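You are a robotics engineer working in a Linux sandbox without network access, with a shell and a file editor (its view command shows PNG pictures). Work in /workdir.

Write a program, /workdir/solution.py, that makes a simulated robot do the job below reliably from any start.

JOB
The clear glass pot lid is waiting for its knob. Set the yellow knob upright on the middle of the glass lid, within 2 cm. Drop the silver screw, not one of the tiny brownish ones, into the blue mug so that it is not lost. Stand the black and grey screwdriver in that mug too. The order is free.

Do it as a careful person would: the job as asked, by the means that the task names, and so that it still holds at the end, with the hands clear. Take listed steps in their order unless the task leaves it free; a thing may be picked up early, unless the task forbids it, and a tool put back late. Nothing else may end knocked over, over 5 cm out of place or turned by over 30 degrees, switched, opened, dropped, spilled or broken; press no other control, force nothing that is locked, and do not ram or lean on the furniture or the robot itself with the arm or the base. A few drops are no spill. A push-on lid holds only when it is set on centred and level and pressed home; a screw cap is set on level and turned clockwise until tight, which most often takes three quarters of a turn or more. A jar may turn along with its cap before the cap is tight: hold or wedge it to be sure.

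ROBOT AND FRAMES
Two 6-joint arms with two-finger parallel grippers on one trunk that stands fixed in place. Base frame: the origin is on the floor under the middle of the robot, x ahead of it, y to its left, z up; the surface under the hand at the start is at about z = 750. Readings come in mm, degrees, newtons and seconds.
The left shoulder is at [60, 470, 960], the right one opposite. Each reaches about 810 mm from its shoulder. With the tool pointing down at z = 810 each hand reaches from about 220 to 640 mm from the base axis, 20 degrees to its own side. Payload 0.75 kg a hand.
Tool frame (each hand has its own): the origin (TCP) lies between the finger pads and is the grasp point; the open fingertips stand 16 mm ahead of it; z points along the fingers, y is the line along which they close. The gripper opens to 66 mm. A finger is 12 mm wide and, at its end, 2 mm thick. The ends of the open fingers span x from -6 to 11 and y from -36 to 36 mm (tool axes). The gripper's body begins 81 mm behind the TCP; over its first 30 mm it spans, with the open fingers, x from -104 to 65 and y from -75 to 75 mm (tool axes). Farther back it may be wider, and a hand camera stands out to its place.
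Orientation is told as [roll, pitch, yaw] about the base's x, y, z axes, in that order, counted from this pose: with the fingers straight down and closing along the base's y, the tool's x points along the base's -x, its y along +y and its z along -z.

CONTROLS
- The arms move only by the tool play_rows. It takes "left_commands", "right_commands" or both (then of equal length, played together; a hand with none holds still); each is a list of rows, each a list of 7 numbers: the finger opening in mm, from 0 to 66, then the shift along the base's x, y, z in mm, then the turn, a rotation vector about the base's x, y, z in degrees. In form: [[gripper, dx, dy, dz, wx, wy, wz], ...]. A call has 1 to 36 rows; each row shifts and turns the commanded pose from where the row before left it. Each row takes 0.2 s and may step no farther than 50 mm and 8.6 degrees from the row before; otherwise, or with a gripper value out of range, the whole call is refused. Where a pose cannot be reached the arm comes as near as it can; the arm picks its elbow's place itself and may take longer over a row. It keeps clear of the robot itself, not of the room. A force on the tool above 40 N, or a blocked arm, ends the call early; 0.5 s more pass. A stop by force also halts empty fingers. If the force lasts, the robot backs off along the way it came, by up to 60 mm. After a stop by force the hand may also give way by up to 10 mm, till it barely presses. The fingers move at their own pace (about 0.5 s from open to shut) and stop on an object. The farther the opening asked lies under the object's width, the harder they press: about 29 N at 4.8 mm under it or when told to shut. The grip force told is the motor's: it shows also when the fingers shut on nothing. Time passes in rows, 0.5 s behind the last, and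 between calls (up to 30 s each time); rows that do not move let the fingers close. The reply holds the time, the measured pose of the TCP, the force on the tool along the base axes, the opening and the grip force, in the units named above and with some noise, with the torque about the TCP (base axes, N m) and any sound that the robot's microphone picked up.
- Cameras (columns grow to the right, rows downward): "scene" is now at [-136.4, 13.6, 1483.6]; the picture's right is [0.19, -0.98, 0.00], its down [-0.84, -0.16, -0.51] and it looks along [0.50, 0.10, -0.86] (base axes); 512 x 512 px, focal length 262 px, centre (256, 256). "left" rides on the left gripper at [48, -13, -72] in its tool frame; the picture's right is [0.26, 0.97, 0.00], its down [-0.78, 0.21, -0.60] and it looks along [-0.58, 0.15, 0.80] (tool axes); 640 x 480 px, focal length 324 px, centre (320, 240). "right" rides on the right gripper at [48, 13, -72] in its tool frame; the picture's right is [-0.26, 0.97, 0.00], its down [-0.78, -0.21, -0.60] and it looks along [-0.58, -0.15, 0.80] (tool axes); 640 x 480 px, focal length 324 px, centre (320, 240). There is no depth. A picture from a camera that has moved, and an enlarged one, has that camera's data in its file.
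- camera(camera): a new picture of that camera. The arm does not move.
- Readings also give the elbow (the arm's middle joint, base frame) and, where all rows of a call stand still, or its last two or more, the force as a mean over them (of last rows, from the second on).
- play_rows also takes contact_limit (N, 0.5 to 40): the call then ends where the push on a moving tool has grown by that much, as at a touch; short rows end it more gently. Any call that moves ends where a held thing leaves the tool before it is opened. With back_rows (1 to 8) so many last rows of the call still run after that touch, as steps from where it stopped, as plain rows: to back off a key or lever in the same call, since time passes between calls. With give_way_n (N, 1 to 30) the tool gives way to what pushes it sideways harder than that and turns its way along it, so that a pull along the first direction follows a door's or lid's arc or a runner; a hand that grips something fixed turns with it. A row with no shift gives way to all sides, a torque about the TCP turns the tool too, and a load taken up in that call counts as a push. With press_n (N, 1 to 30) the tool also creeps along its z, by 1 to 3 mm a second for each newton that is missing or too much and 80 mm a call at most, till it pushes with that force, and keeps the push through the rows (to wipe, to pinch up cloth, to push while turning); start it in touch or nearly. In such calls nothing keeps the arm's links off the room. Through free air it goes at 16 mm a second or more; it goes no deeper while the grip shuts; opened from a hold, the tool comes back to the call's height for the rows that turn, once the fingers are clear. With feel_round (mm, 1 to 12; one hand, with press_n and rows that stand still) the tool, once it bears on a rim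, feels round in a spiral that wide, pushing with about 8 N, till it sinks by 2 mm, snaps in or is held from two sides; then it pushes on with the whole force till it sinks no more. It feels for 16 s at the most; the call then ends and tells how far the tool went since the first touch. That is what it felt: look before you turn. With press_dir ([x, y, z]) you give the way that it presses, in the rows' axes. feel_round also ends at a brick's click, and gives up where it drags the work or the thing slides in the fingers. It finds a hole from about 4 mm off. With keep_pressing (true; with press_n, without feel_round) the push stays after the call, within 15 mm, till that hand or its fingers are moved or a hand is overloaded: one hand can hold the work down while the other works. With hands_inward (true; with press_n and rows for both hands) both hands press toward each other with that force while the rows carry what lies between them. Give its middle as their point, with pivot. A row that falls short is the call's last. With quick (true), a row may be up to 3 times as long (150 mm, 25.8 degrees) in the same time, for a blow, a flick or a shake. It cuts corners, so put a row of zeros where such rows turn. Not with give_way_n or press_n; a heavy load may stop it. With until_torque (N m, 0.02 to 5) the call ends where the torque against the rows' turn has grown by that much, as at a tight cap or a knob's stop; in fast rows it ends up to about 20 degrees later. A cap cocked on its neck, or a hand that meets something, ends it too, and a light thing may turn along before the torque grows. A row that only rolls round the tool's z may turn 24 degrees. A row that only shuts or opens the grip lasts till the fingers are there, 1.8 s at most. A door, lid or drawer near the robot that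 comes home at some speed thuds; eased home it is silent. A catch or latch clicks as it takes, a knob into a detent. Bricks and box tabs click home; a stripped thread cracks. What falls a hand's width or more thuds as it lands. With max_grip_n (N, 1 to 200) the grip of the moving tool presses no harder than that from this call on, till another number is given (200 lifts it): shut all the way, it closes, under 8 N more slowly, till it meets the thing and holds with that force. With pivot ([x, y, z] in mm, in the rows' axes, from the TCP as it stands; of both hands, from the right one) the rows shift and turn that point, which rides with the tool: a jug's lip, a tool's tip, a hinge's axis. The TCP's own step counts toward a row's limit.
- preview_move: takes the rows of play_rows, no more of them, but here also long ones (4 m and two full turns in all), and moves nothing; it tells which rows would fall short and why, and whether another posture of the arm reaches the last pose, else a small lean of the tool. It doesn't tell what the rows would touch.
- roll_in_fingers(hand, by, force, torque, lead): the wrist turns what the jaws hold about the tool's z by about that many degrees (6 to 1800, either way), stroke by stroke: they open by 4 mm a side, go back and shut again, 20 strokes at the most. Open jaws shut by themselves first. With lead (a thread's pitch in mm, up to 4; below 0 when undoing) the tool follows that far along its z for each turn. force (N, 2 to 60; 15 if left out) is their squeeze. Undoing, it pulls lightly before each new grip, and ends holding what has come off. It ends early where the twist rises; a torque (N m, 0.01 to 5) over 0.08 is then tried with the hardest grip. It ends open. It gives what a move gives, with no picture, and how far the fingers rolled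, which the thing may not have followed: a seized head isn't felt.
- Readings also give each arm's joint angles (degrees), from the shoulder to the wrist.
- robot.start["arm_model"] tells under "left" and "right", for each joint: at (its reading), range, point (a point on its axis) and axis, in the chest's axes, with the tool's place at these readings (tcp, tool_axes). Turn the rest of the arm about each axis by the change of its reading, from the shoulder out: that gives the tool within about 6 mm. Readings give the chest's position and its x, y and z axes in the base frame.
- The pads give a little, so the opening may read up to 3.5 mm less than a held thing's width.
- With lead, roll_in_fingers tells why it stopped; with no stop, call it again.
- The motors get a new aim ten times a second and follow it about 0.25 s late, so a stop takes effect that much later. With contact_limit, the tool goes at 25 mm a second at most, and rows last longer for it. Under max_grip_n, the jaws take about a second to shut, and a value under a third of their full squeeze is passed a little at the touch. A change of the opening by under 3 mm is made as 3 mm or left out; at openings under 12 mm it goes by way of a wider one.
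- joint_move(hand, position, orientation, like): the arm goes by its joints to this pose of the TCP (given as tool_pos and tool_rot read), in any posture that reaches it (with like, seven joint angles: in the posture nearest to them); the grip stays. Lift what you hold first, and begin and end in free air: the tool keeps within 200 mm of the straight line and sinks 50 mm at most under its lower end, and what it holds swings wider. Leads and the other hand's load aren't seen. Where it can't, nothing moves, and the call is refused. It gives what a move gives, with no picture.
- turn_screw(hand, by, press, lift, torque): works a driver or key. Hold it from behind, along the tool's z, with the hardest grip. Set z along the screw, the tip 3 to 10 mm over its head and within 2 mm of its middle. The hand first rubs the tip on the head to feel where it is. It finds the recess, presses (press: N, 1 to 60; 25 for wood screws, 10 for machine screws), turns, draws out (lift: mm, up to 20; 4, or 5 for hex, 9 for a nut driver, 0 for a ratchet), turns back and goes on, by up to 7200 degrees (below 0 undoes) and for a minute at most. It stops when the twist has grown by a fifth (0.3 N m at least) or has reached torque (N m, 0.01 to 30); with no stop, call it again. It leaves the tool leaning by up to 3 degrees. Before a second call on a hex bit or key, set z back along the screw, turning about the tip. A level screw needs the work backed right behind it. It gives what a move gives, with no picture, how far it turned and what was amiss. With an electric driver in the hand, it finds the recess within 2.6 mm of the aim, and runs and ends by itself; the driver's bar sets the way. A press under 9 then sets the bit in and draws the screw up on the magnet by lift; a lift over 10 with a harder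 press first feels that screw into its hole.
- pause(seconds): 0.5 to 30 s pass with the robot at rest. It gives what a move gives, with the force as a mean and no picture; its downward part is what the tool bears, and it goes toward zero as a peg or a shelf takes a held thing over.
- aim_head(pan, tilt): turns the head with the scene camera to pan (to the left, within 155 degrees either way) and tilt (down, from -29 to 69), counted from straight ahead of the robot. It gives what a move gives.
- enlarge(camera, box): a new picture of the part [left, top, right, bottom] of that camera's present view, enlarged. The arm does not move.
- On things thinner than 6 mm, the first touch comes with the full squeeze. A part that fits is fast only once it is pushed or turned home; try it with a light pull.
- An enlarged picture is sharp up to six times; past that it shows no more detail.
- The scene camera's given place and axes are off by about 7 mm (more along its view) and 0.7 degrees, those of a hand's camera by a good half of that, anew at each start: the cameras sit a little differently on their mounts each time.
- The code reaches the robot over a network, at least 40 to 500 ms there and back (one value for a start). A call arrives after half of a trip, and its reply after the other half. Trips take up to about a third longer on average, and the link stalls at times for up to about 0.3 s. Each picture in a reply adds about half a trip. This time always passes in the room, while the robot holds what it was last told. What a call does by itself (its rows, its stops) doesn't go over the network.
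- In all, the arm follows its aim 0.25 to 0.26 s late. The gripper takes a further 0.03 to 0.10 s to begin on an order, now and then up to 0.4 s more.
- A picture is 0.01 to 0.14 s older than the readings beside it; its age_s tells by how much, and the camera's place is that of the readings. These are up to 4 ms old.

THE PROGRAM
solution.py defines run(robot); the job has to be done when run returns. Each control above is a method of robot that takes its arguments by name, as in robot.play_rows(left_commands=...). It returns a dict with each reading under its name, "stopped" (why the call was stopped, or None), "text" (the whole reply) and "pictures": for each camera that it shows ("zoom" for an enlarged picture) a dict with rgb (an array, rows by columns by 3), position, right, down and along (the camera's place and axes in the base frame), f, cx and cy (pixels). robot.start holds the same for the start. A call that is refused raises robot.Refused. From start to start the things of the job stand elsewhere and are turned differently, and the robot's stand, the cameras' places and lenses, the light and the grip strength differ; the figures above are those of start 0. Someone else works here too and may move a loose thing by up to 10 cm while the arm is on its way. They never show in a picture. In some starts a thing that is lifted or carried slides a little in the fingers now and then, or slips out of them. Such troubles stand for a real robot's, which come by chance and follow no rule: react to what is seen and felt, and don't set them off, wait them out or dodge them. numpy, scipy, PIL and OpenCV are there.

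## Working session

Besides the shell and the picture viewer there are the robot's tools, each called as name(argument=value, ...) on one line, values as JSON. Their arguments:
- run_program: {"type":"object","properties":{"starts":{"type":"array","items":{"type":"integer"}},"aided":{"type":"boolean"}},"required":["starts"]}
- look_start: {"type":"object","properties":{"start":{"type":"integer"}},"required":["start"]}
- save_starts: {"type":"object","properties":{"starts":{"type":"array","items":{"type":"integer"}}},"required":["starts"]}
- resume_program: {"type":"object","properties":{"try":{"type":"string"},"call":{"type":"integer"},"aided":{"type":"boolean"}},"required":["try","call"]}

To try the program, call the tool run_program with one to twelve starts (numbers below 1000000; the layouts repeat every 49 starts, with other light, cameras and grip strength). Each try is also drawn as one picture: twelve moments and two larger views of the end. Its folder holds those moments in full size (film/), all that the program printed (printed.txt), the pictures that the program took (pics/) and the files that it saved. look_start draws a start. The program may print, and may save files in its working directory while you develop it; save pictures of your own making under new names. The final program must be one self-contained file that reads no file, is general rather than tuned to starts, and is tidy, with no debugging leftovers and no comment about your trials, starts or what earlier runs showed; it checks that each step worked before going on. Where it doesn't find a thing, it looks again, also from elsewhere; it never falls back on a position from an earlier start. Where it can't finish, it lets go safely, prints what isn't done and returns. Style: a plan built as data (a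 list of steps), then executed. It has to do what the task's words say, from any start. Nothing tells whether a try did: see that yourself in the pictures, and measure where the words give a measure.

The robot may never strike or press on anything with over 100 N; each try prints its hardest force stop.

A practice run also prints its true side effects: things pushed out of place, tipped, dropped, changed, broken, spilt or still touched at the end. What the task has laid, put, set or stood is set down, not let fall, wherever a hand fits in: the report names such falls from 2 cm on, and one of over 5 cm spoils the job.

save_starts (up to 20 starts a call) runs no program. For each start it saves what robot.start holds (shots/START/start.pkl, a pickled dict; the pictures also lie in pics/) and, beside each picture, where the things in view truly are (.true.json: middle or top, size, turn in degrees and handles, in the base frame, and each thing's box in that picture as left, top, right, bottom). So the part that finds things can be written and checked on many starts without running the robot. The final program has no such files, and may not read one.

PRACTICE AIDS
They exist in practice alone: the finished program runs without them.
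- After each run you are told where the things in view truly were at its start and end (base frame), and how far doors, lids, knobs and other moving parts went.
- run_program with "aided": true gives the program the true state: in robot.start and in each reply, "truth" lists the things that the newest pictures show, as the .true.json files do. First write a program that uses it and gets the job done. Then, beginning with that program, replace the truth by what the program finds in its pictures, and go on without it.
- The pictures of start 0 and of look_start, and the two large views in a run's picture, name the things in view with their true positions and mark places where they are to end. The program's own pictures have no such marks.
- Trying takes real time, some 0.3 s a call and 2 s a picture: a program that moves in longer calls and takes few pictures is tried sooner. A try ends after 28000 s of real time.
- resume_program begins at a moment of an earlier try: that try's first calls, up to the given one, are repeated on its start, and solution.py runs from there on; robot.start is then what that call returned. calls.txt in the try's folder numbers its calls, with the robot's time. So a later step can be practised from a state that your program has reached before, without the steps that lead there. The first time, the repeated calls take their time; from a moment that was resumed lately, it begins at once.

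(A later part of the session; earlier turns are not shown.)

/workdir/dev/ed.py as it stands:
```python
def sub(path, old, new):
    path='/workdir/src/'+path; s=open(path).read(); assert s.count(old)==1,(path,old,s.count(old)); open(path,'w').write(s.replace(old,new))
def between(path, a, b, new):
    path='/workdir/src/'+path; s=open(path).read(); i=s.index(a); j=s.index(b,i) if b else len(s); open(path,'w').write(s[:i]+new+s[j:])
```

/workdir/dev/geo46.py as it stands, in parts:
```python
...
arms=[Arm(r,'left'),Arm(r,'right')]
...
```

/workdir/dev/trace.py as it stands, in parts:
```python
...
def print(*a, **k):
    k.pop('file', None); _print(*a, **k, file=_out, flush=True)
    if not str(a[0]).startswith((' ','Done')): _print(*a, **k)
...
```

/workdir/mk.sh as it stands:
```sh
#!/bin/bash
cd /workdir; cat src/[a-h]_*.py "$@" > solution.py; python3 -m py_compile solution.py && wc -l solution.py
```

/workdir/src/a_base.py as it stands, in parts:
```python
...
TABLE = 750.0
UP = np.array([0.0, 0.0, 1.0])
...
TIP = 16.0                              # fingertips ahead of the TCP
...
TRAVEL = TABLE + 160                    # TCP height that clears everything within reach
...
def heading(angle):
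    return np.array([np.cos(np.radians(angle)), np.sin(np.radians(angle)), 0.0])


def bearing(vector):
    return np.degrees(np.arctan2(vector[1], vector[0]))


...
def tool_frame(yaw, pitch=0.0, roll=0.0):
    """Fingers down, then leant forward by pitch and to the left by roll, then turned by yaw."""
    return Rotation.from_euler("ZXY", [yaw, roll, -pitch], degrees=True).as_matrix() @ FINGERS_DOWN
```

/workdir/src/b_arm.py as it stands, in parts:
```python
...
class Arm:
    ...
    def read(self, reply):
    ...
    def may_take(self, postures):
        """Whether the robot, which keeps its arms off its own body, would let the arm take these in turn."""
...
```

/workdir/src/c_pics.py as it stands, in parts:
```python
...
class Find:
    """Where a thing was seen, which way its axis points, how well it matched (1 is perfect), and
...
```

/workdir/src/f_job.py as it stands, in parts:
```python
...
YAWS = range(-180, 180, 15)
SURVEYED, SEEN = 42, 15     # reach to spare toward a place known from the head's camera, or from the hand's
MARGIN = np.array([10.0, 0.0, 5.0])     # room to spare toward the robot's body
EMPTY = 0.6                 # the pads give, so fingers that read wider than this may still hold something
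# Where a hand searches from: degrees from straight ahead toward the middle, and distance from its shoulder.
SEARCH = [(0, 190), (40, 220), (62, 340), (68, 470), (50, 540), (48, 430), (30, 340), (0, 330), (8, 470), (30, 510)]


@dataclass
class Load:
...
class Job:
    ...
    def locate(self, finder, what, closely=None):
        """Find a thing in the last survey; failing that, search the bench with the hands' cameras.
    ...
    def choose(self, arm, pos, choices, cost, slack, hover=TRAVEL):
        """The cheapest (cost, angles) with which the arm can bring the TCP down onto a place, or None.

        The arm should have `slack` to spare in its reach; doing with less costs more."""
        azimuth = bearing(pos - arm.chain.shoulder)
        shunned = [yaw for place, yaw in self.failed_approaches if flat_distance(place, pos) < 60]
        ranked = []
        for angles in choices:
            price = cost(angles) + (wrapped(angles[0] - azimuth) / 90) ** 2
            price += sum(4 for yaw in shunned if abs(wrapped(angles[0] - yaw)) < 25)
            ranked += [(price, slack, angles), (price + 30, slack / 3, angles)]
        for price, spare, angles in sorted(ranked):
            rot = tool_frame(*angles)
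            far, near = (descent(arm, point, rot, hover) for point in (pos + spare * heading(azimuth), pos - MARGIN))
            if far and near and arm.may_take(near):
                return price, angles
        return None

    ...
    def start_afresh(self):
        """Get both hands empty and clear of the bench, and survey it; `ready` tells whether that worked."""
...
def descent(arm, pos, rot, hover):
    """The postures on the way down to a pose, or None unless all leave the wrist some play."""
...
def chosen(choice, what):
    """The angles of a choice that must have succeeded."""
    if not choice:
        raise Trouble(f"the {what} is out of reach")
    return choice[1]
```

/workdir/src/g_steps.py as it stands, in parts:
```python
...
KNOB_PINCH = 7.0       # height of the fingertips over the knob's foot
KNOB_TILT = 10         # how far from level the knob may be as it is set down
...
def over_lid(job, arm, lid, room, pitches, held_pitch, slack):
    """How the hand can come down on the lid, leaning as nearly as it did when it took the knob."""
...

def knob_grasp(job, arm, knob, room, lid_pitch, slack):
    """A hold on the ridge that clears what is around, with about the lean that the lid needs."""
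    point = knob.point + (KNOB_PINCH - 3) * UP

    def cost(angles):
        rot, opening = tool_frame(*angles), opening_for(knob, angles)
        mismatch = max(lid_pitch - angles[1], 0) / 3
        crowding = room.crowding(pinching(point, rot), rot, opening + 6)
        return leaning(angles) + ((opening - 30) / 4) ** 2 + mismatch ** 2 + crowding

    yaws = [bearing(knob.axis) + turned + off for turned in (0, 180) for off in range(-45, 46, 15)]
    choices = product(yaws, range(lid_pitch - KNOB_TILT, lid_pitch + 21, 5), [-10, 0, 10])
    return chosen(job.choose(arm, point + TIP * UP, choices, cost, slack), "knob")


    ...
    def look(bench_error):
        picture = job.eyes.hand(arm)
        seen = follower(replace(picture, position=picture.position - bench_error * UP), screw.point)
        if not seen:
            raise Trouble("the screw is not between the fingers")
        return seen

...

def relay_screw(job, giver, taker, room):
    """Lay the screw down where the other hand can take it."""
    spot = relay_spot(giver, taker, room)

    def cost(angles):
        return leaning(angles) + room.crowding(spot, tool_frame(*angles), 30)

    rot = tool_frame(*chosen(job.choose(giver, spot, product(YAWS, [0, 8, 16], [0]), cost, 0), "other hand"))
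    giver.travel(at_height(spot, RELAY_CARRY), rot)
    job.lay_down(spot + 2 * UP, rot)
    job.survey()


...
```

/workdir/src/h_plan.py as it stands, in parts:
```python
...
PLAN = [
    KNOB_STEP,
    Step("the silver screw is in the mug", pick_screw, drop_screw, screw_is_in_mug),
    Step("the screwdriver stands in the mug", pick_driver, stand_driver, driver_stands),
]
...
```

View /workdir/view/a.png

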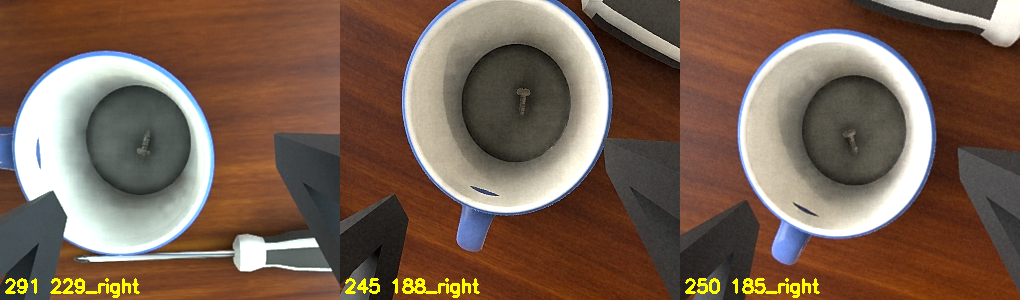

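run_program(starts=[256,257,258,259,260,261,262,263,264,265,266,267])

```text
start 256: the program ran to its end; ended at 338 s after 281 calls; force stops 0; side effects: none; picture: runs/041_start256/film.png
truly, at the start (base frame, mm): lid knob middle [300.0, 351.0, 762.0], turned -37.0 degrees; glass lid middle [556.0, 269.0, 761.0], turned -90.0 degrees; silver screw middle [473.0, 151.0, 757.0], turned -168.0 degrees; mug middle [544.0, -213.0, 797.0], turned -75.0 degrees; cross-head screwdriver middle [350.0, -102.0, 762.0], turned 0.0 degrees; round base cover middle [641.0, -8.0, 848.0], turned -90.0 degrees; black screw middle [641.0, -8.0, 844.0], turned -90.0 degrees; electric pot middle [610.0, -9.0, 802.0], turned -90.0 degrees; pot switch middle [670.0, 73.0, 826.0], turned to -12.0 degrees (shut -12.0, open 12.0)
truly, at the end (base frame, mm): lid knob middle [560.0, 266.0, 783.0], turned -15.0 degrees; glass lid middle [556.0, 269.0, 761.0], turned -90.0 degrees; silver screw middle [514.0, -194.0, 760.0], turned 28.0 degrees; mug middle [544.0, -213.0, 797.0], turned -75.0 degrees; cross-head screwdriver middle [560.0, -174.0, 863.0], turned -47.0 degrees; power bank middle [516.0, 580.0, 762.0], turned -85.0 degrees; microfibre cloth middle [596.0, -430.0, 772.0], its own corners [[626.0, -342.0, 753.0], [708.0, -510.0, 757.0], [566.0, -510.0, 759.0], [538.0, -350.0, 753.0]], 38% lying open; click pen middle [622.0, 480.0, 758.0], turned -104.0 degrees
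truly, parts that move: pot switch turns from -12 (shut) to 12 (open) degrees: -12 at the start, -12 to -12 on the way, -12 at the end; power bank button slides from 0 (shut) to 1 (open) mm: -0 at the start, -0 to -0 on the way, -0 at the end; pen button slides from 0 (shut) to 5 (open) mm: -0 at the start, -0 to -0 on the way, -0 at the end; cook lever slides from 0 (shut) to 12 (open) mm: -0 at the start, -0 to -0 on the way, -0 at the end; rice cooker lid turns from 0 (shut) to 93 (open) degrees: -0 at the start, -0 to -0 on the way, -0 at the end; lid latch turns from 0 (shut) to 60 (open) degrees: -0 at the start, -0 to -0 on the way, -0 at the end
Done: the knob stands on the middle of the lid
Done: the silver screw is in the mug
Done: the screwdriver stands in the mug

start 257: the program ran to its end; ended at 365 s after 251 calls; force stops 0; side effects: none; picture: runs/041_start257/film.png
truly, at the start (base frame, mm): lid knob middle [278.0, 237.0, 762.0], turned -136.0 degrees; glass lid middle [541.0, 224.0, 761.0], turned 85.0 degrees; silver screw middle [404.0, 12.0, 757.0], turned -169.0 degrees; mug middle [468.0, -196.0, 797.0], turned -157.0 degrees; cross-head screwdriver middle [350.0, -102.0, 762.0], turned 0.0 degrees; round base cover middle [641.0, -8.0, 848.0], turned -90.0 degrees; black screw middle [641.0, -8.0, 844.0], turned -90.0 degrees; pot switch middle [670.0, 73.0, 826.0], turned to -12.0 degrees (shut -12.0, open 12.0); electric pot middle [610.0, -9.0, 802.0], turned -90.0 degrees
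truly, at the end (base frame, mm): lid knob middle [537.0, 225.0, 783.0], turned -33.0 degrees; glass lid middle [541.0, 224.0, 761.0], turned 85.0 degrees; mug middle [468.0, -196.0, 797.0], turned -157.0 degrees; cross-head screwdriver middle [460.0, -169.0, 871.0], turned 72.0 degrees; power bank middle [516.0, 579.0, 762.0], turned -85.0 degrees; microfibre cloth middle [596.0, -430.0, 772.0], its own corners [[626.0, -342.0, 753.0], [708.0, -510.0, 757.0], [566.0, -511.0, 759.0], [538.0, -350.0, 753.0]], 38% lying open; click pen middle [622.0, 480.0, 758.0], turned -104.0 degrees
truly, parts that move: pot switch turns from -12 (shut) to 12 (open) degrees: -12 at the start, -12 to -12 on the way, -12 at the end; power bank button slides from 0 (shut) to 1 (open) mm: -0 at the start, -0 to -0 on the way, -0 at the end; cook lever slides from 0 (shut) to 12 (open) mm: -0 at the start, -0 to -0 on the way, -0 at the end; rice cooker lid turns from 0 (shut) to 93 (open) degrees: -0 at the start, -0 to -0 on the way, -0 at the end; lid latch turns from 0 (shut) to 60 (open) degrees: -0 at the start, -0 to -0 on the way, -0 at the end
Setback: the right arm was stopped: stopped in row 9 (right hand): the held thing left the tool; the commanded pose is now the measured one.
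Setback: the load slipped out of the fingers.
Done: the knob stands on the middle of the lid
Done: the silver screw is in the mug
Done: the screwdriver stands in the mug

start 258: the program ran to its end; ended at 886 s after 5273 calls; force stops 0; side effects: none; picture: runs/041_start258/film.png
truly, at the start (base frame, mm): lid knob middle [216.0, 297.0, 762.0], turned -62.0 degrees; glass lid middle [508.0, 198.0, 761.0], turned -1.0 degrees; mug middle [445.0, -178.0, 797.0], turned 139.0 degrees; cross-head screwdriver middle [300.0, -102.0, 762.0], turned 0.0 degrees; round base cover middle [591.0, -8.0, 848.0], turned -90.0 degrees; black screw middle [591.0, -8.0, 844.0], turned -90.0 degrees; electric pot middle [560.0, -9.0, 802.0], turned -90.0 degrees; lid latch middle [763.0, -159.0, 922.0], turned to -0.0 degrees (shut 0.0, open 60.0)
truly, at the end (base frame, mm): lid knob middle [216.0, 297.0, 762.0], turned -62.0 degrees; glass lid middle [508.0, 198.0, 761.0], turned -1.0 degrees; silver screw middle [467.0, -196.0, 760.0], turned 96.0 degrees; mug middle [446.0, -178.0, 797.0], turned 139.0 degrees; cross-head screwdriver middle [478.0, -167.0, 863.0], turned -41.0 degrees; power bank middle [466.0, 579.0, 762.0], turned -85.0 degrees; microfibre cloth middle [546.0, -430.0, 772.0], its own corners [[576.0, -342.0, 753.0], [658.0, -510.0, 757.0], [516.0, -511.0, 759.0], [488.0, -350.0, 753.0]], 38% lying open; click pen middle [572.0, 480.0, 758.0], turned -104.0 degrees
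truly, parts that move: lid latch turns from 0 (shut) to 60 (open) degrees: -0 at the start, -0 to -0 on the way, -0 at the end; power bank button slides from 0 (shut) to 1 (open) mm: -0 at the start, -0 to -0 on the way, -0 at the end; pen button slides from 0 (shut) to 5 (open) mm: -0 at the start, -0 to -0 on the way, -0 at the end; cook lever slides from 0 (shut) to 12 (open) mm: -0 at the start, -0 to -0 on the way, -0 at the end; rice cooker lid turns from 0 (shut) to 93 (open) degrees: -0 at the start, -0 to -0 on the way, -0 at the end
Setback: the knob is out of reach.
Setback: the knob is out of reach.
Setback: the knob is out of reach.
Setback: the knob is out of reach.
Setback: the knob is out of reach.
Setback: the knob is out of reach.
Setback: the knob is out of reach.
Setback: the knob is out of reach.
Setback: the knob is out of reach.
Setback: the knob is out of reach.
Setback: the knob is out of reach.
Setback: the knob is out of reach.
Setback: the knob is out of reach.
Setback: the knob is out of reach.
NOT done: the knob stands on the middle of the lid
Done: the silver screw is in the mug
Done: the screwdriver stands in the mug

start 259: the program ran to its end; ended at 351 s after 285 calls; force stops 0; side effects: none; picture: runs/041_start259/film.png
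truly, at the start (base frame, mm): lid knob middle [217.0, 359.0, 762.0], turned -51.0 degrees; glass lid middle [518.0, 210.0, 761.0], turned 160.0 degrees; silver screw middle [392.0, 150.0, 757.0], turned -14.0 degrees; mug middle [443.0, -188.0, 797.0], turned 25.0 degrees; cross-head screwdriver middle [300.0, -102.0, 762.0], turned 0.0 degrees; round base cover middle [591.0, -8.0, 848.0], turned -90.0 degrees; black screw middle [591.0, -8.0, 844.0], turned -90.0 degrees; electric pot middle [560.0, -9.0, 802.0], turned -90.0 degrees; click pen middle [572.0, 480.0, 758.0], turned -104.0 degrees; lid latch middle [763.0, -159.0, 922.0], turned to -0.0 degrees (shut 0.0, open 60.0)
truly, at the end (base frame, mm): lid knob middle [527.0, 206.0, 783.0], turned 152.0 degrees; glass lid middle [518.0, 210.0, 761.0], turned 160.0 degrees; silver screw middle [422.0, -193.0, 765.0], turned -164.0 degrees; mug middle [441.0, -190.0, 797.0], turned 21.0 degrees; cross-head screwdriver middle [432.0, -168.0, 869.0], turned 0.0 degrees; power bank middle [466.0, 580.0, 762.0], turned -85.0 degrees; microfibre cloth middle [546.0, -430.0, 772.0], its own corners [[576.0, -342.0, 753.0], [658.0, -510.0, 757.0], [516.0, -510.0, 759.0], [488.0, -350.0, 753.0]], 38% lying open; click pen middle [572.0, 480.0, 758.0], turned -104.0 degrees
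truly, parts that move: lid latch turns from 0 (shut) to 60 (open) degrees: -0 at the start, -0 to -0 on the way, -0 at the end; power bank button slides from 0 (shut) to 1 (open) mm: -0 at the start, -0 to -0 on the way, -0 at the end; pen button slides from 0 (shut) to 5 (open) mm: -0 at the start, -0 to -0 on the way, -0 at the end; pot switch turns from -12 (shut) to 12 (open) degrees: -12 at the start, -12 to -12 on the way, -12 at the end; cook lever slides from 0 (shut) to 12 (open) mm: -0 at the start, -0 to -0 on the way, -0 at the end
Done: the knob stands on the middle of the lid
Done: the silver screw is in the mug
Done: the screwdriver stands in the mug

start 260: the program ran to its end; ended at 323 s after 243 calls; force stops 0; side effects: none; picture: runs/041_start260/film.png
truly, at the start (base frame, mm): lid knob middle [235.0, 397.0, 762.0], turned -48.0 degrees; glass lid middle [561.0, 244.0, 761.0], turned 21.0 degrees; silver screw middle [407.0, -17.0, 757.0], turned 64.0 degrees; mug middle [463.0, -188.0, 797.0], turned -28.0 degrees; cross-head screwdriver middle [300.0, -102.0, 762.0], turned 0.0 degrees; round base cover middle [591.0, -8.0, 848.0], turned -90.0 degrees; black screw middle [591.0, -8.0, 844.0], turned -90.0 degrees; electric pot middle [560.0, -9.0, 802.0], turned -90.0 degrees; pot switch middle [620.0, 73.0, 826.0], turned to -12.0 degrees (shut -12.0, open 12.0); lid latch middle [763.0, -159.0, 922.0], turned to -0.0 degrees (shut 0.0, open 60.0)
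truly, at the end (base frame, mm): lid knob middle [565.0, 243.0, 783.0], turned 148.0 degrees; glass lid middle [561.0, 244.0, 761.0], turned 21.0 degrees; mug middle [463.0, -188.0, 797.0], turned -28.0 degrees; cross-head screwdriver middle [439.0, -148.0, 872.0], turned -57.0 degrees; power bank middle [466.0, 579.0, 762.0], turned -85.0 degrees; microfibre cloth middle [546.0, -430.0, 772.0], its own corners [[576.0, -342.0, 753.0], [658.0, -510.0, 757.0], [516.0, -511.0, 759.0], [488.0, -350.0, 753.0]], 38% lying open; click pen middle [572.0, 480.0, 758.0], turned -104.0 degrees
truly, parts that move: pot switch turns from -12 (shut) to 12 (open) degrees: -12 at the start, -12 to -12 on the way, -12 at the end; lid latch turns from 0 (shut) to 60 (open) degrees: -0 at the start, -0 to -0 on the way, -0 at the end; power bank button slides from 0 (shut) to 1 (open) mm: -0 at the start, -0 to -0 on the way, -0 at the end; pen button slides from 0 (shut) to 5 (open) mm: -0 at the start, -0 to -0 on the way, -0 at the end; cook lever slides from 0 (shut) to 12 (open) mm: -0 at the start, -0 to -0 on the way, -0 at the end; rice cooker lid turns from 0 (shut) to 93 (open) degrees: -0 at the start, -0 to -0 on the way, -0 at the end
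Done: the knob stands on the middle of the lid
Done: the silver screw is in the mug
Done: the screwdriver stands in the mug

start 261: the program ran to its end; ended at 391 s after 275 calls; force stops 0; side effects: none; picture: runs/041_start261/film.png
truly, at the start (base frame, mm): lid knob middle [289.0, 471.0, 762.0], turned 10.0 degrees; glass lid middle [428.0, 295.0, 761.0], turned -16.0 degrees; silver screw middle [378.0, 171.0, 757.0], turned -168.0 degrees; mug middle [479.0, -122.0, 797.0], turned 151.0 degrees; cross-head screwdriver middle [350.0, -52.0, 762.0], turned 0.0 degrees; round base cover middle [641.0, 42.0, 848.0], turned -90.0 degrees; black screw middle [641.0, 42.0, 844.0], turned -90.0 degrees; electric pot middle [610.0, 41.0, 802.0], turned -90.0 degrees
truly, at the end (base frame, mm): lid knob middle [431.0, 293.0, 783.0], turned -32.0 degrees; glass lid middle [428.0, 295.0, 761.0], turned -16.0 degrees; mug middle [482.0, -124.0, 797.0], turned 156.0 degrees; cross-head screwdriver middle [511.0, -106.0, 868.0], turned -15.0 degrees; power bank middle [516.0, 630.0, 762.0], turned -85.0 degrees; microfibre cloth middle [596.0, -380.0, 772.0], its own corners [[626.0, -292.0, 753.0], [708.0, -460.0, 757.0], [566.0, -460.0, 759.0], [538.0, -300.0, 753.0]], 38% lying open; click pen middle [622.0, 530.0, 758.0], turned -104.0 degrees
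truly, parts that move: power bank button slides from 0 (shut) to 1 (open) mm: -0 at the start, -0 to -0 on the way, -0 at the end; pen button slides from 0 (shut) to 5 (open) mm: -0 at the start, -0 to -0 on the way, -0 at the end; pot switch turns from -12 (shut) to 12 (open) degrees: -12 at the start, -12 to -12 on the way, -12 at the end; cook lever slides from 0 (shut) to 12 (open) mm: -0 at the start, -0 to -0 on the way, -0 at the end; lid latch turns from 0 (shut) to 60 (open) degrees: -0 at the start, -0 to -0 on the way, -0 at the end; rice cooker lid turns from 0 (shut) to 93 (open) degrees: -0 at the start, -0 to -0 on the way, -0 at the end
Setback: the screw is not where it was.
Done: the knob stands on the middle of the lid
Done: the silver screw is in the mug
Done: the screwdriver stands in the mug

start 262: the program ran to its end; ended at 508 s after 321 calls; force stops 0; side effects: none; picture: runs/041_start262/film.png
truly, at the start (base frame, mm): lid knob middle [308.0, 375.0, 762.0], turned -10.0 degrees; glass lid middle [683.0, 260.0, 761.0], turned -91.0 degrees; silver screw middle [478.0, 106.0, 757.0], turned -96.0 degrees; mug middle [558.0, -168.0, 797.0], turned -75.0 degrees; cross-head screwdriver middle [400.0, -52.0, 762.0], turned 0.0 degrees; round base cover middle [691.0, 42.0, 848.0], turned -90.0 degrees; electric pot middle [660.0, 41.0, 802.0], turned -90.0 degrees
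truly, at the end (base frame, mm): lid knob middle [670.0, 264.0, 783.0], turned 164.0 degrees; glass lid middle [683.0, 260.0, 761.0], turned -91.0 degrees; silver screw middle [563.0, -151.0, 760.0], turned -75.0 degrees; mug middle [558.0, -168.0, 797.0], turned -75.0 degrees; cross-head screwdriver middle [542.0, -156.0, 869.0], turned 171.0 degrees; power bank middle [566.0, 630.0, 762.0], turned -85.0 degrees
truly, parts that move: pot switch turns from -12 (shut) to 12 (open) degrees: -12 at the start, -12 to -12 on the way, -12 at the end; lid latch turns from 0 (shut) to 60 (open) degrees: -0 at the start, -0 to -0 on the way, -0 at the end; cook lever slides from 0 (shut) to 12 (open) mm: -0 at the start, -0 to -0 on the way, -0 at the end; rice cooker lid turns from 0 (shut) to 93 (open) degrees: -0 at the start, -0 to -0 on the way, -0 at the end; power bank button slides from 0 (shut) to 1 (open) mm: -0 at the start, -0 to -0 on the way, -0 at the end
Setback: the right arm was stopped: stopped in row 8 (right hand): the held thing left the tool; the commanded pose is now the measured one.
Setback: the load slipped out of the fingers.
Done: the knob stands on the middle of the lid
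Done: the silver screw is in the mug
Done: the screwdriver stands in the mug

start 263: the program ran to its end; ended at 310 s after 250 calls; force stops 0; side effects: none; picture: runs/041_start263/film.png
truly, at the start (base frame, mm): lid knob middle [349.0, 200.0, 762.0], turned 61.0 degrees; glass lid middle [534.0, 212.0, 761.0], turned -98.0 degrees; silver screw middle [425.0, 47.0, 757.0], turned 111.0 degrees; mug middle [426.0, -195.0, 797.0], turned -167.0 degrees; cross-head screwdriver middle [300.0, -102.0, 762.0], turned 0.0 degrees; round base cover middle [591.0, -8.0, 848.0], turned -90.0 degrees; electric pot middle [560.0, -9.0, 802.0], turned -90.0 degrees; pot switch middle [620.0, 73.0, 826.0], turned to -12.0 degrees (shut -12.0, open 12.0); microfibre cloth middle [546.0, -430.0, 772.0], its own corners [[576.0, -342.0, 753.0], [658.0, -510.0, 757.0], [516.0, -510.0, 759.0], [488.0, -350.0, 753.0]], 38% lying open; lid latch middle [763.0, -159.0, 922.0], turned to -0.0 degrees (shut 0.0, open 60.0)
truly, at the end (base frame, mm): lid knob middle [538.0, 213.0, 783.0], turned 148.0 degrees; glass lid middle [534.0, 212.0, 761.0], turned -98.0 degrees; mug middle [426.0, -195.0, 797.0], turned -167.0 degrees; cross-head screwdriver middle [445.0, -159.0, 870.0], turned -17.0 degrees; power bank middle [466.0, 580.0, 762.0], turned -85.0 degrees; microfibre cloth middle [546.0, -430.0, 772.0], its own corners [[576.0, -342.0, 753.0], [658.0, -510.0, 757.0], [516.0, -510.0, 759.0], [488.0, -350.0, 753.0]], 38% lying open; click pen middle [572.0, 480.0, 758.0], turned -104.0 degrees
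truly, parts that move: pot switch turns from -12 (shut) to 12 (open) degrees: -12 at the start, -12 to -12 on the way, -12 at the end; lid latch turns from 0 (shut) to 60 (open) degrees: -0 at the start, -0 to -0 on the way, -0 at the end; power bank button slides from 0 (shut) to 1 (open) mm: -0 at the start, -0 to -0 on the way, -0 at the end; pen button slides from 0 (shut) to 5 (open) mm: -0 at the start, -0 to -0 on the way, -0 at the end; cook lever slides from 0 (shut) to 12 (open) mm: -0 at the start, -0 to -0 on the way, -0 at the end; rice cooker lid turns from 0 (shut) to 93 (open) degrees: -0 at the start, -0 to -0 on the way, -0 at the end
Done: the knob stands on the middle of the lid
Done: the silver screw is in the mug
Done: the screwdriver stands in the mug

start 264: the program ran to its end; ended at 394 s after 327 calls; force stops 0; side effects: none; picture: runs/041_start264/film.png
truly, at the start (base frame, mm): lid knob middle [391.0, 382.0, 762.0], turned -132.0 degrees; glass lid middle [612.0, 138.0, 761.0], turned 85.0 degrees; silver screw middle [407.0, 114.0, 757.0], turned 22.0 degrees; mug middle [462.0, -227.0, 797.0], turned -104.0 degrees; cross-head screwdriver middle [350.0, -152.0, 762.0], turned 0.0 degrees; round base cover middle [641.0, -58.0, 848.0], turned -90.0 degrees; electric pot middle [610.0, -59.0, 802.0], turned -90.0 degrees; pot switch middle [670.0, 23.0, 826.0], turned to -12.0 degrees (shut -12.0, open 12.0)
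truly, at the end (base frame, mm): lid knob middle [616.0, 136.0, 783.0], turned 147.0 degrees; glass lid middle [612.0, 138.0, 761.0], turned 85.0 degrees; silver screw middle [467.0, -215.0, 760.0], turned -54.0 degrees; mug middle [461.0, -227.0, 797.0], turned -104.0 degrees; cross-head screwdriver middle [448.0, -217.0, 869.0], turned -58.0 degrees; power bank middle [516.0, 530.0, 762.0], turned -85.0 degrees; microfibre cloth middle [596.0, -480.0, 772.0], its own corners [[626.0, -392.0, 753.0], [708.0, -560.0, 757.0], [566.0, -560.0, 759.0], [538.0, -400.0, 753.0]], 38% lying open; click pen middle [622.0, 430.0, 758.0], turned -104.0 degrees
truly, parts that move: pot switch turns from -12 (shut) to 12 (open) degrees: -12 at the start, -12 to -12 on the way, -12 at the end; power bank button slides from 0 (shut) to 1 (open) mm: -0 at the start, -0 to -0 on the way, -0 at the end; lid latch turns from 0 (shut) to 60 (open) degrees: -0 at the start, -0 to -0 on the way, -0 at the end; cook lever slides from 0 (shut) to 12 (open) mm: -0 at the start, -0 to -0 on the way, -0 at the end
Done: the knob stands on the middle of the lid
Done: the silver screw is in the mug
Done: the screwdriver stands in the mug

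start 265: the program ran to its end; ended at 297 s after 219 calls; force stops 0; side effects: none; picture: runs/041_start265/film.png
truly, at the start (base frame, mm): lid knob middle [380.0, 315.0, 762.0], turned 164.0 degrees; glass lid middle [528.0, 125.0, 761.0], turned -179.0 degrees; silver screw middle [397.0, -82.0, 757.0], turned -99.0 degrees; mug middle [460.0, -158.0, 797.0], turned -90.0 degrees; cross-head screwdriver middle [350.0, -152.0, 762.0], turned 0.0 degrees; round base cover middle [641.0, -58.0, 848.0], turned -90.0 degrees; pot switch middle [670.0, 23.0, 826.0], turned to -12.0 degrees (shut -12.0, open 12.0); electric pot middle [610.0, -59.0, 802.0], turned -90.0 degrees
truly, at the end (base frame, mm): lid knob middle [532.0, 123.0, 783.0], turned 148.0 degrees; glass lid middle [528.0, 125.0, 761.0], turned -179.0 degrees; mug middle [460.0, -158.0, 797.0], turned -90.0 degrees; cross-head screwdriver middle [434.0, -154.0, 864.0], turned -62.0 degrees; power bank middle [516.0, 529.0, 762.0], turned -85.0 degrees; microfibre cloth middle [596.0, -480.0, 772.0], its own corners [[626.0, -392.0, 753.0], [708.0, -560.0, 757.0], [566.0, -561.0, 759.0], [538.0, -400.0, 753.0]], 38% lying open; click pen middle [622.0, 430.0, 758.0], turned -104.0 degrees
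truly, parts that move: pot switch turns from -12 (shut) to 12 (open) degrees: -12 at the start, -12 to -12 on the way, -12 at the end; power bank button slides from 0 (shut) to 1 (open) mm: -0 at the start, -0 to -0 on the way, -0 at the end; cook lever slides from 0 (shut) to 12 (open) mm: -0 at the start, -0 to -0 on the way, -0 at the end
Done: the knob stands on the middle of the lid
Done: the silver screw is in the mug
Done: the screwdriver stands in the mug

start 266: the program ran to its end; ended at 549 s after 426 calls; force stops 0; side effects: none; picture: runs/041_start266/film.png
truly, at the start (base frame, mm): lid knob middle [327.0, 269.0, 762.0], turned -105.0 degrees; glass lid middle [536.0, 204.0, 761.0], turned -169.0 degrees; silver screw middle [350.0, 101.0, 757.0], turned -80.0 degrees; mug middle [448.0, -169.0, 797.0], turned -20.0 degrees; cross-head screwdriver middle [350.0, -102.0, 762.0], turned 0.0 degrees; round base cover middle [641.0, -8.0, 848.0], turned -90.0 degrees; electric pot middle [610.0, -9.0, 802.0], turned -90.0 degrees
truly, at the end (base frame, mm): lid knob middle [538.0, 206.0, 783.0], turned -29.0 degrees; glass lid middle [536.0, 204.0, 761.0], turned -169.0 degrees; mug middle [448.0, -169.0, 797.0], turned -20.0 degrees; cross-head screwdriver middle [427.0, -161.0, 869.0], turned -48.0 degrees; power bank middle [516.0, 579.0, 762.0], turned -85.0 degrees; microfibre cloth middle [596.0, -430.0, 772.0], its own corners [[626.0, -342.0, 753.0], [708.0, -510.0, 757.0], [566.0, -511.0, 759.0], [538.0, -350.0, 753.0]], 38% lying open; click pen middle [622.0, 480.0, 758.0], turned -104.0 degrees
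truly, parts that move: power bank button slides from 0 (shut) to 1 (open) mm: -0 at the start, -0 to -0 on the way, -0 at the end; pot switch turns from -12 (shut) to 12 (open) degrees: -12 at the start, -12 to -12 on the way, -12 at the end; lid latch turns from 0 (shut) to 60 (open) degrees: -0 at the start, -0 to -0 on the way, -0 at the end
Setback: the knob is not where it was.
Setback: the fingers missed the screw.
Setback: the right arm was stopped: stopped in row 7 (right hand): the held thing left the tool; the commanded pose is now the measured one.
Setback: the load slipped out of the fingers.
Setback: the right arm was stopped: stopped in row 5 (right hand): the held thing left the tool; the commanded pose is now the measured one.
Setback: the load slipped out of the fingers.
Done: the knob stands on the middle of the lid
Done: the silver screw is in the mug
Done: the screwdriver stands in the mug

start 267: the program ran to its end; ended at 377 s after 283 calls; force stops 0; side effects: none; picture: runs/041_start267/film.png
truly, at the start (base frame, mm): lid knob middle [434.0, 387.0, 762.0], turned -101.0 degrees; glass lid middle [490.0, 232.0, 761.0], turned 34.0 degrees; silver screw middle [361.0, 162.0, 757.0], turned -135.0 degrees; mug middle [442.0, -228.0, 797.0], turned -63.0 degrees; cross-head screwdriver middle [350.0, -102.0, 762.0], turned 0.0 degrees; round base cover middle [641.0, -8.0, 848.0], turned -90.0 degrees; electric pot middle [610.0, -9.0, 802.0], turned -90.0 degrees
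truly, at the end (base frame, mm): lid knob middle [485.0, 230.0, 783.0], turned -32.0 degrees; glass lid middle [490.0, 232.0, 761.0], turned 35.0 degrees; silver screw middle [439.0, -208.0, 760.0], turned 112.0 degrees; mug middle [442.0, -228.0, 797.0], turned -62.0 degrees; cross-head screwdriver middle [438.0, -182.0, 866.0], turned -12.0 degrees; power bank middle [516.0, 580.0, 762.0], turned -85.0 degrees; microfibre cloth middle [596.0, -430.0, 772.0], its own corners [[626.0, -342.0, 753.0], [708.0, -510.0, 757.0], [566.0, -510.0, 759.0], [538.0, -350.0, 753.0]], 38% lying open; click pen middle [622.0, 480.0, 758.0], turned -104.0 degrees
truly, parts that move: power bank button slides from 0 (shut) to 1 (open) mm: -0 at the start, -0 to -0 on the way, -0 at the end; pot switch turns from -12 (shut) to 12 (open) degrees: -12 at the start, -12 to -12 on the way, -12 at the end
Setback: the screw is not where it was.
Done: the knob stands on the middle of the lid
Done: the silver screw is in the mug
Done: the screwdriver stands in the mug
```

```bash
cd /workdir && cat > dev/probe_knob.py <<'E'


def run(robot):
    np.set_printoptions(precision=1, suppress=True, linewidth=200)
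    job = Job(robot); job.start_afresh()
    cv2.imwrite('survey.png', job.picture.rgb[..., ::-1])
    lid, knob = job.locate(find_lid, 'lid'), job.locate(find_knob, 'knob')
    print('lid', lid.point, 'knob', knob.point, bearing(knob.axis), knob.score, knob.in_view)
    arm = job.arms[0]
    room = job.room((knob.point, 45), (lid.point, 92))
    print('lid pitch', over_lid(job, arm, lid, room, range(0, 41, 5), 0, SURVEYED))
    for x in (216, 206):
        pos = np.array([x, 297., TABLE + KNOB_PINCH + TIP])
        print('x', x, 'rows: pitch; columns: yaw -180..165 by 30 (. no posture, x refused, o allowed), roll -20 -10 0 10 20')
        for pitch in (-30, -20, -10, 0, 10):
            row = ''
            for yaw in range(-180, 180, 30):
                for roll in (-20, -10, 0, 10, 20):
                    d = descent(arm, pos, tool_frame(yaw, pitch, roll), TRAVEL)
                    row += '.' if not d else 'o' if arm.may_take(d) else 'x'
                row += ' '
            print(f'{pitch:4d}', row)
E
./mk.sh dev/probe_knob.py; ls runs | grep -E "_start(13|62|111|160|209)$"; grep -h "choose left\|find_knob\|refused" runs/02[5-9]_start13/trace.txt | head -24 | cut -c1-130
```

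```text
1415 solution.py
008_start13
017_start13
018_start13
025_start13
   [28] find_knob [235. 290. 753.] ax [ 0.3 -1.   0. ] s0.48 v0.78
   choose left 0.0 [-30   0   0]
      [30] refused posture [ 40.8  14.5 140.   15.7  32.1 -47.7]
      [31] refused posture [ 42.   15.2 138.5  11.9  34.3 -58. ]
      [32] refused posture [ 39.2  14.2 140.9  20.1  31.  -67.9]
      [33] refused posture [ 42.8  16.1 136.9   9.7  36.8 139.3]
      [34] refused posture [ 42.8  16.2 136.9   9.6  36.9 -40.6]
      [35] refused posture [ 44.6  18.1 133.8   5.3  41.8 144.7]
      [36] refused posture [ 40.7  14.5 140.   15.8  32.1 132.1]
      [37] refused posture [ 38.5  13.2 142.9  24.1  27.8 -57.5]
      [38] refused posture [ 36.2  13.6 143.2  30.2  28.6 -80. ]
      [39] refused posture [ 42.   15.2 138.6  12.1  34.2 121.8]
      [40] refused posture [ 44.7  16.6 136.    5.7  38.1 129.7]
      [41] refused posture [ 44.7  16.6 136.    5.6  38.2 -50.2]
      [42] refused posture [ 46.3  20.4 130.7   2.   46.9 148.7]
      [43] refused posture [ 36.9  14.8 140.7  24.8  32.4 -88.8]
      [44] refused posture [ 47.1  18.3 133.4   0.8  42.3 135.9]
      [45] refused posture [ 40.3  15.1 139.1  16.   33.7 -77.9]
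      [46] refused posture [  33.4   15.   142.    34.1   32.2 -100.5]
      [47] refused posture [ 32.9  13.5 145.3  42.   27.4 -94. ]
      [48] refused posture [ 39.2  14.2 141.   20.3  30.9 111.9]
      [49] refused posture [ 41.1  15.5 138.3  13.8  34.9 149.1]
      [50] refused posture [ 43.6  15.8 137.4   8.2  35.9 -68.1]
      [51] refused posture [ 39.8  13.7 141.7  19.5  29.4 142.8]
```

run_program(starts=[258], aided=true)

```text
start 258: the program ran to its end; ended at 93 s after 507 calls; force stops 0; side effects: none; picture: runs/042_start258/film.png
truly, at the start (base frame, mm): lid knob middle [216.0, 297.0, 762.0], turned -62.0 degrees; glass lid middle [508.0, 198.0, 761.0], turned -1.0 degrees; mug middle [445.0, -178.0, 797.0], turned 139.0 degrees; cross-head screwdriver middle [300.0, -102.0, 762.0], turned 0.0 degrees; round base cover middle [591.0, -8.0, 848.0], turned -90.0 degrees; black screw middle [591.0, -8.0, 844.0], turned -90.0 degrees; electric pot middle [560.0, -9.0, 802.0], turned -90.0 degrees; lid latch middle [763.0, -159.0, 922.0], turned to -0.0 degrees (shut 0.0, open 60.0)
truly, at the end (base frame, mm): lid knob middle [216.0, 297.0, 762.0], turned -62.0 degrees; glass lid middle [508.0, 198.0, 761.0], turned -1.0 degrees; silver screw middle [260.0, 118.0, 757.0], turned -110.0 degrees; mug middle [445.0, -178.0, 797.0], turned 139.0 degrees; cross-head screwdriver middle [300.0, -102.0, 762.0], turned 0.0 degrees; power bank middle [466.0, 579.0, 762.0], turned -85.0 degrees; microfibre cloth middle [546.0, -430.0, 772.0], its own corners [[576.0, -342.0, 753.0], [658.0, -510.0, 757.0], [516.0, -511.0, 759.0], [488.0, -350.0, 753.0]], 38% lying open; click pen middle [572.0, 480.0, 758.0], turned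 -104.0 degrees
truly, parts that move: lid latch turns from 0 (shut) to 60 (open) degrees: -0 at the start, -0 to -0 on the way, -0 at the end; power bank button slides from 0 (shut) to 1 (open) mm: -0 at the start, -0 to -0 on the way, -0 at the end; pen button slides from 0 (shut) to 5 (open) mm: -0 at the start, -0 to -0 on the way, -0 at the end
lid [488.  196.5 752. ] knob [207. 292. 753.] -65.67897 0.3981911838054657 0.3996542692184448
lid pitch (-30, 0, 0)
x 216 rows: pitch; columns: yaw -180..165 by 30 (. no posture, x refused, o allowed), roll -20 -10 0 10 20
 -30 xxxxx xxxxx xxxxx xxxxx xxxxx ooooo ooooo ooooo xxxxx .xxxx x..xx xxx.. 
 -20 xxx.. xxxxx xxxxx xxxxx oxxxx oooxx ooooo xxooo xxxxo ..xxx x..xx xx..x 
 -10 ooo.. xxx.. xxxxx xxxxx xxxxx oxxxx ooooo xxxxo ..xxx ..xxx x..xx xx..x 
   0 oooo. xxx.. xxx.. xxxxx xxxxx xxxxx oooox ..xxx ..xxx ..xxx x..xx xxx.x 
  10 ooo.. ooxx. xxx.. xxx.. xx..x x..xx ..xxx ..xxx .xxxx ..xxx x..xx xx..o 
x 206 rows: pitch; columns: yaw -180..165 by 30 (. no posture, x refused, o allowed), roll -20 -10 0 10 20
 -30 xxxxx xxxxx xxxxx xxxxx xxxxx xxxxx ooooo xxxxx xxxxx .xxxx x..xx xxx.. 
 -20 xxx.. xxxxx xxxxx xxxxx xxxxx xxxxx ooooo xxxxx xxxxx ..xxx x..xx xx..x 
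 -10 xxx.. xxx.. xxxxx xxxxx xxxxx xxxxx ooooo xxxxx ..xxx ..xxx x..xx xx..x 
   0 oooo. xxx.. xxx.. xxxxx xxxxx xxxxx xxxxx ..xxx ..xxx ..xxx x..xx xxx.x 
  10 ooo.. xxxx. xxx.. xxx.. xx..x x..xx ..xxx ..xxx .xxxx ..xxx x..xx xx..x
```

```bash
cd /workdir && python3 - <<'E'
import sys,glob; sys.path.insert(0,'dev')
from ed import sub
def where(text): return [f.split('/')[-1] for f in glob.glob('src/*.py') if text in open(f).read()][0]
sub('f_job.py','''SURVEYED, SEEN = 42, 15     # reach to spare toward a place known from the head's camera, or from the hand's
MARGIN = np.array([10.0, 0.0, 5.0])     # room to spare toward the robot's body
EMPTY = 0.6                 # the pads give, so fingers that read wider than this may still hold something
''','''EMPTY = 0.6     # the pads give, so fingers that read wider than this may still hold something
# Room to spare (in the arm's reach, toward the robot's body), as wanted and at the least, for a place known from
# the head's camera or from the hand's. Whether a thing lies too near the body is left to the hand's look.
SURVEYED = [(42, -12), (14, -12)]
SEEN = [(15, 10), (5, 3)]
''')
sub('f_job.py','''        The arm should have `slack` to spare in its reach; doing with less costs more."""''',
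'''        The arm should have `slack` to spare; doing with the least costs more."""''')
sub('f_job.py','''            ranked += [(price, slack, angles), (price + 30, slack / 3, angles)]
        for price, spare, angles in sorted(ranked):
            rot = tool_frame(*angles)
            far, near = (descent(arm, point, rot, hover) for point in (pos + spare * heading(azimuth), pos - MARGIN))
''','''            ranked += [(price, slack[0], angles), (price + 30, slack[1], angles)]
        for price, (outward, inward), angles in sorted(ranked):
            far, near = (descent(arm, point, tool_frame(*angles), hover)
                         for point in (pos + outward * heading(azimuth), pos - [inward, 0, 5]))
''')
g=where('def relay_screw')
sub(g,'''cost, 0), "other hand"))''','''cost, SEEN), "other hand"))''')
sub(g,'''range(lid_pitch - KNOB_TILT, lid_pitch + 21, 5), [-10, 0, 10])''','''range(-30, lid_pitch + 21, 5), [-10, 0, 10])''')
E
./mk.sh && cat > dev/geolid.py <<'E'
from geo46 import *
arm=arms[0]
for lid in [(392,289),(508,198),(561,244),(612,138),(640,162),(683,260)]:
    l=Find(np.array([*lid,752.]),UP,1); out=[]
    for p in (-30,-20,-10,0,10):
        try: out.append(tuple(int(a) for a in over_lid(job,arm,l,room,range(p-10,p+11,5),p,SURVEYED)[:2]))
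        except Trouble: out.append(None)
    print(lid,'needs',over_lid(job,arm,l,room,range(0,41,5),0,SURVEYED)[1],out)
E
cd dev && python3 geolid.py
```

```text
1395 solution.py
[-171. -100.   30. -171. -101. -171.] [171.  66. 174. 171. 122. 171.]
(392, 289) needs 0 [(-30, -30), (-30, -20), (-30, -10), (-30, 0), (-30, 10)]
(508, 198) needs 0 [(-120, -30), (45, -20), (15, -10), (-30, 0), (-30, 10)]
(561, 244) needs 0 [(-120, -30), (-120, -20), (-120, -10), (-30, 0), (-30, 10)]
(612, 138) needs 30 [(165, -30), (165, -30), (165, -20), None, (-30, 20)]
(640, 162) needs 35 [(165, -35), (135, -25), None, None, None]
(683, 260) needs 35 [(150, -35), (-180, -25), None, None, None]
```

```bash
cd /workdir && python3 - <<'E'
import sys,glob; sys.path.insert(0,'dev')
from ed import sub
def where(text): return [f.split('/')[-1] for f in glob.glob('src/*.py') if text in open(f).read()][0]
g=where('def knob_grasp')
sub(g,'''    choices = product(yaws, range(-30, lid_pitch + 21, 5), [-10, 0, 10])
    return chosen(job.choose(arm, point + TIP * UP, choices, cost, slack), "knob")
''','''    pitches = [pitch for pitch in range(-30, lid_pitch + 21, 5) if abs(pitch) >= lid_pitch - KNOB_TILT]
    return chosen(job.choose(arm, point + TIP * UP, product(yaws, pitches, [-10, 0, 10]), cost, slack), "knob")
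''')
sub(g,'''    """A hold on the ridge that clears what is around, with about the lean that the lid needs."""''',
'''    """A hold on the ridge that clears what is around, with about the lean that the lid needs.

    Close to the robot's deck the hand may have to lean backward, and come to the lid turned round."""''')
E
cat > dev/knob_only.py <<'E'

del PLAN[1:]
E
./mk.sh dev/trace.py dev/knob_only.py; awk 'length>120' src/*.py | wc -l
```

```text
1472 solution.py
0
```

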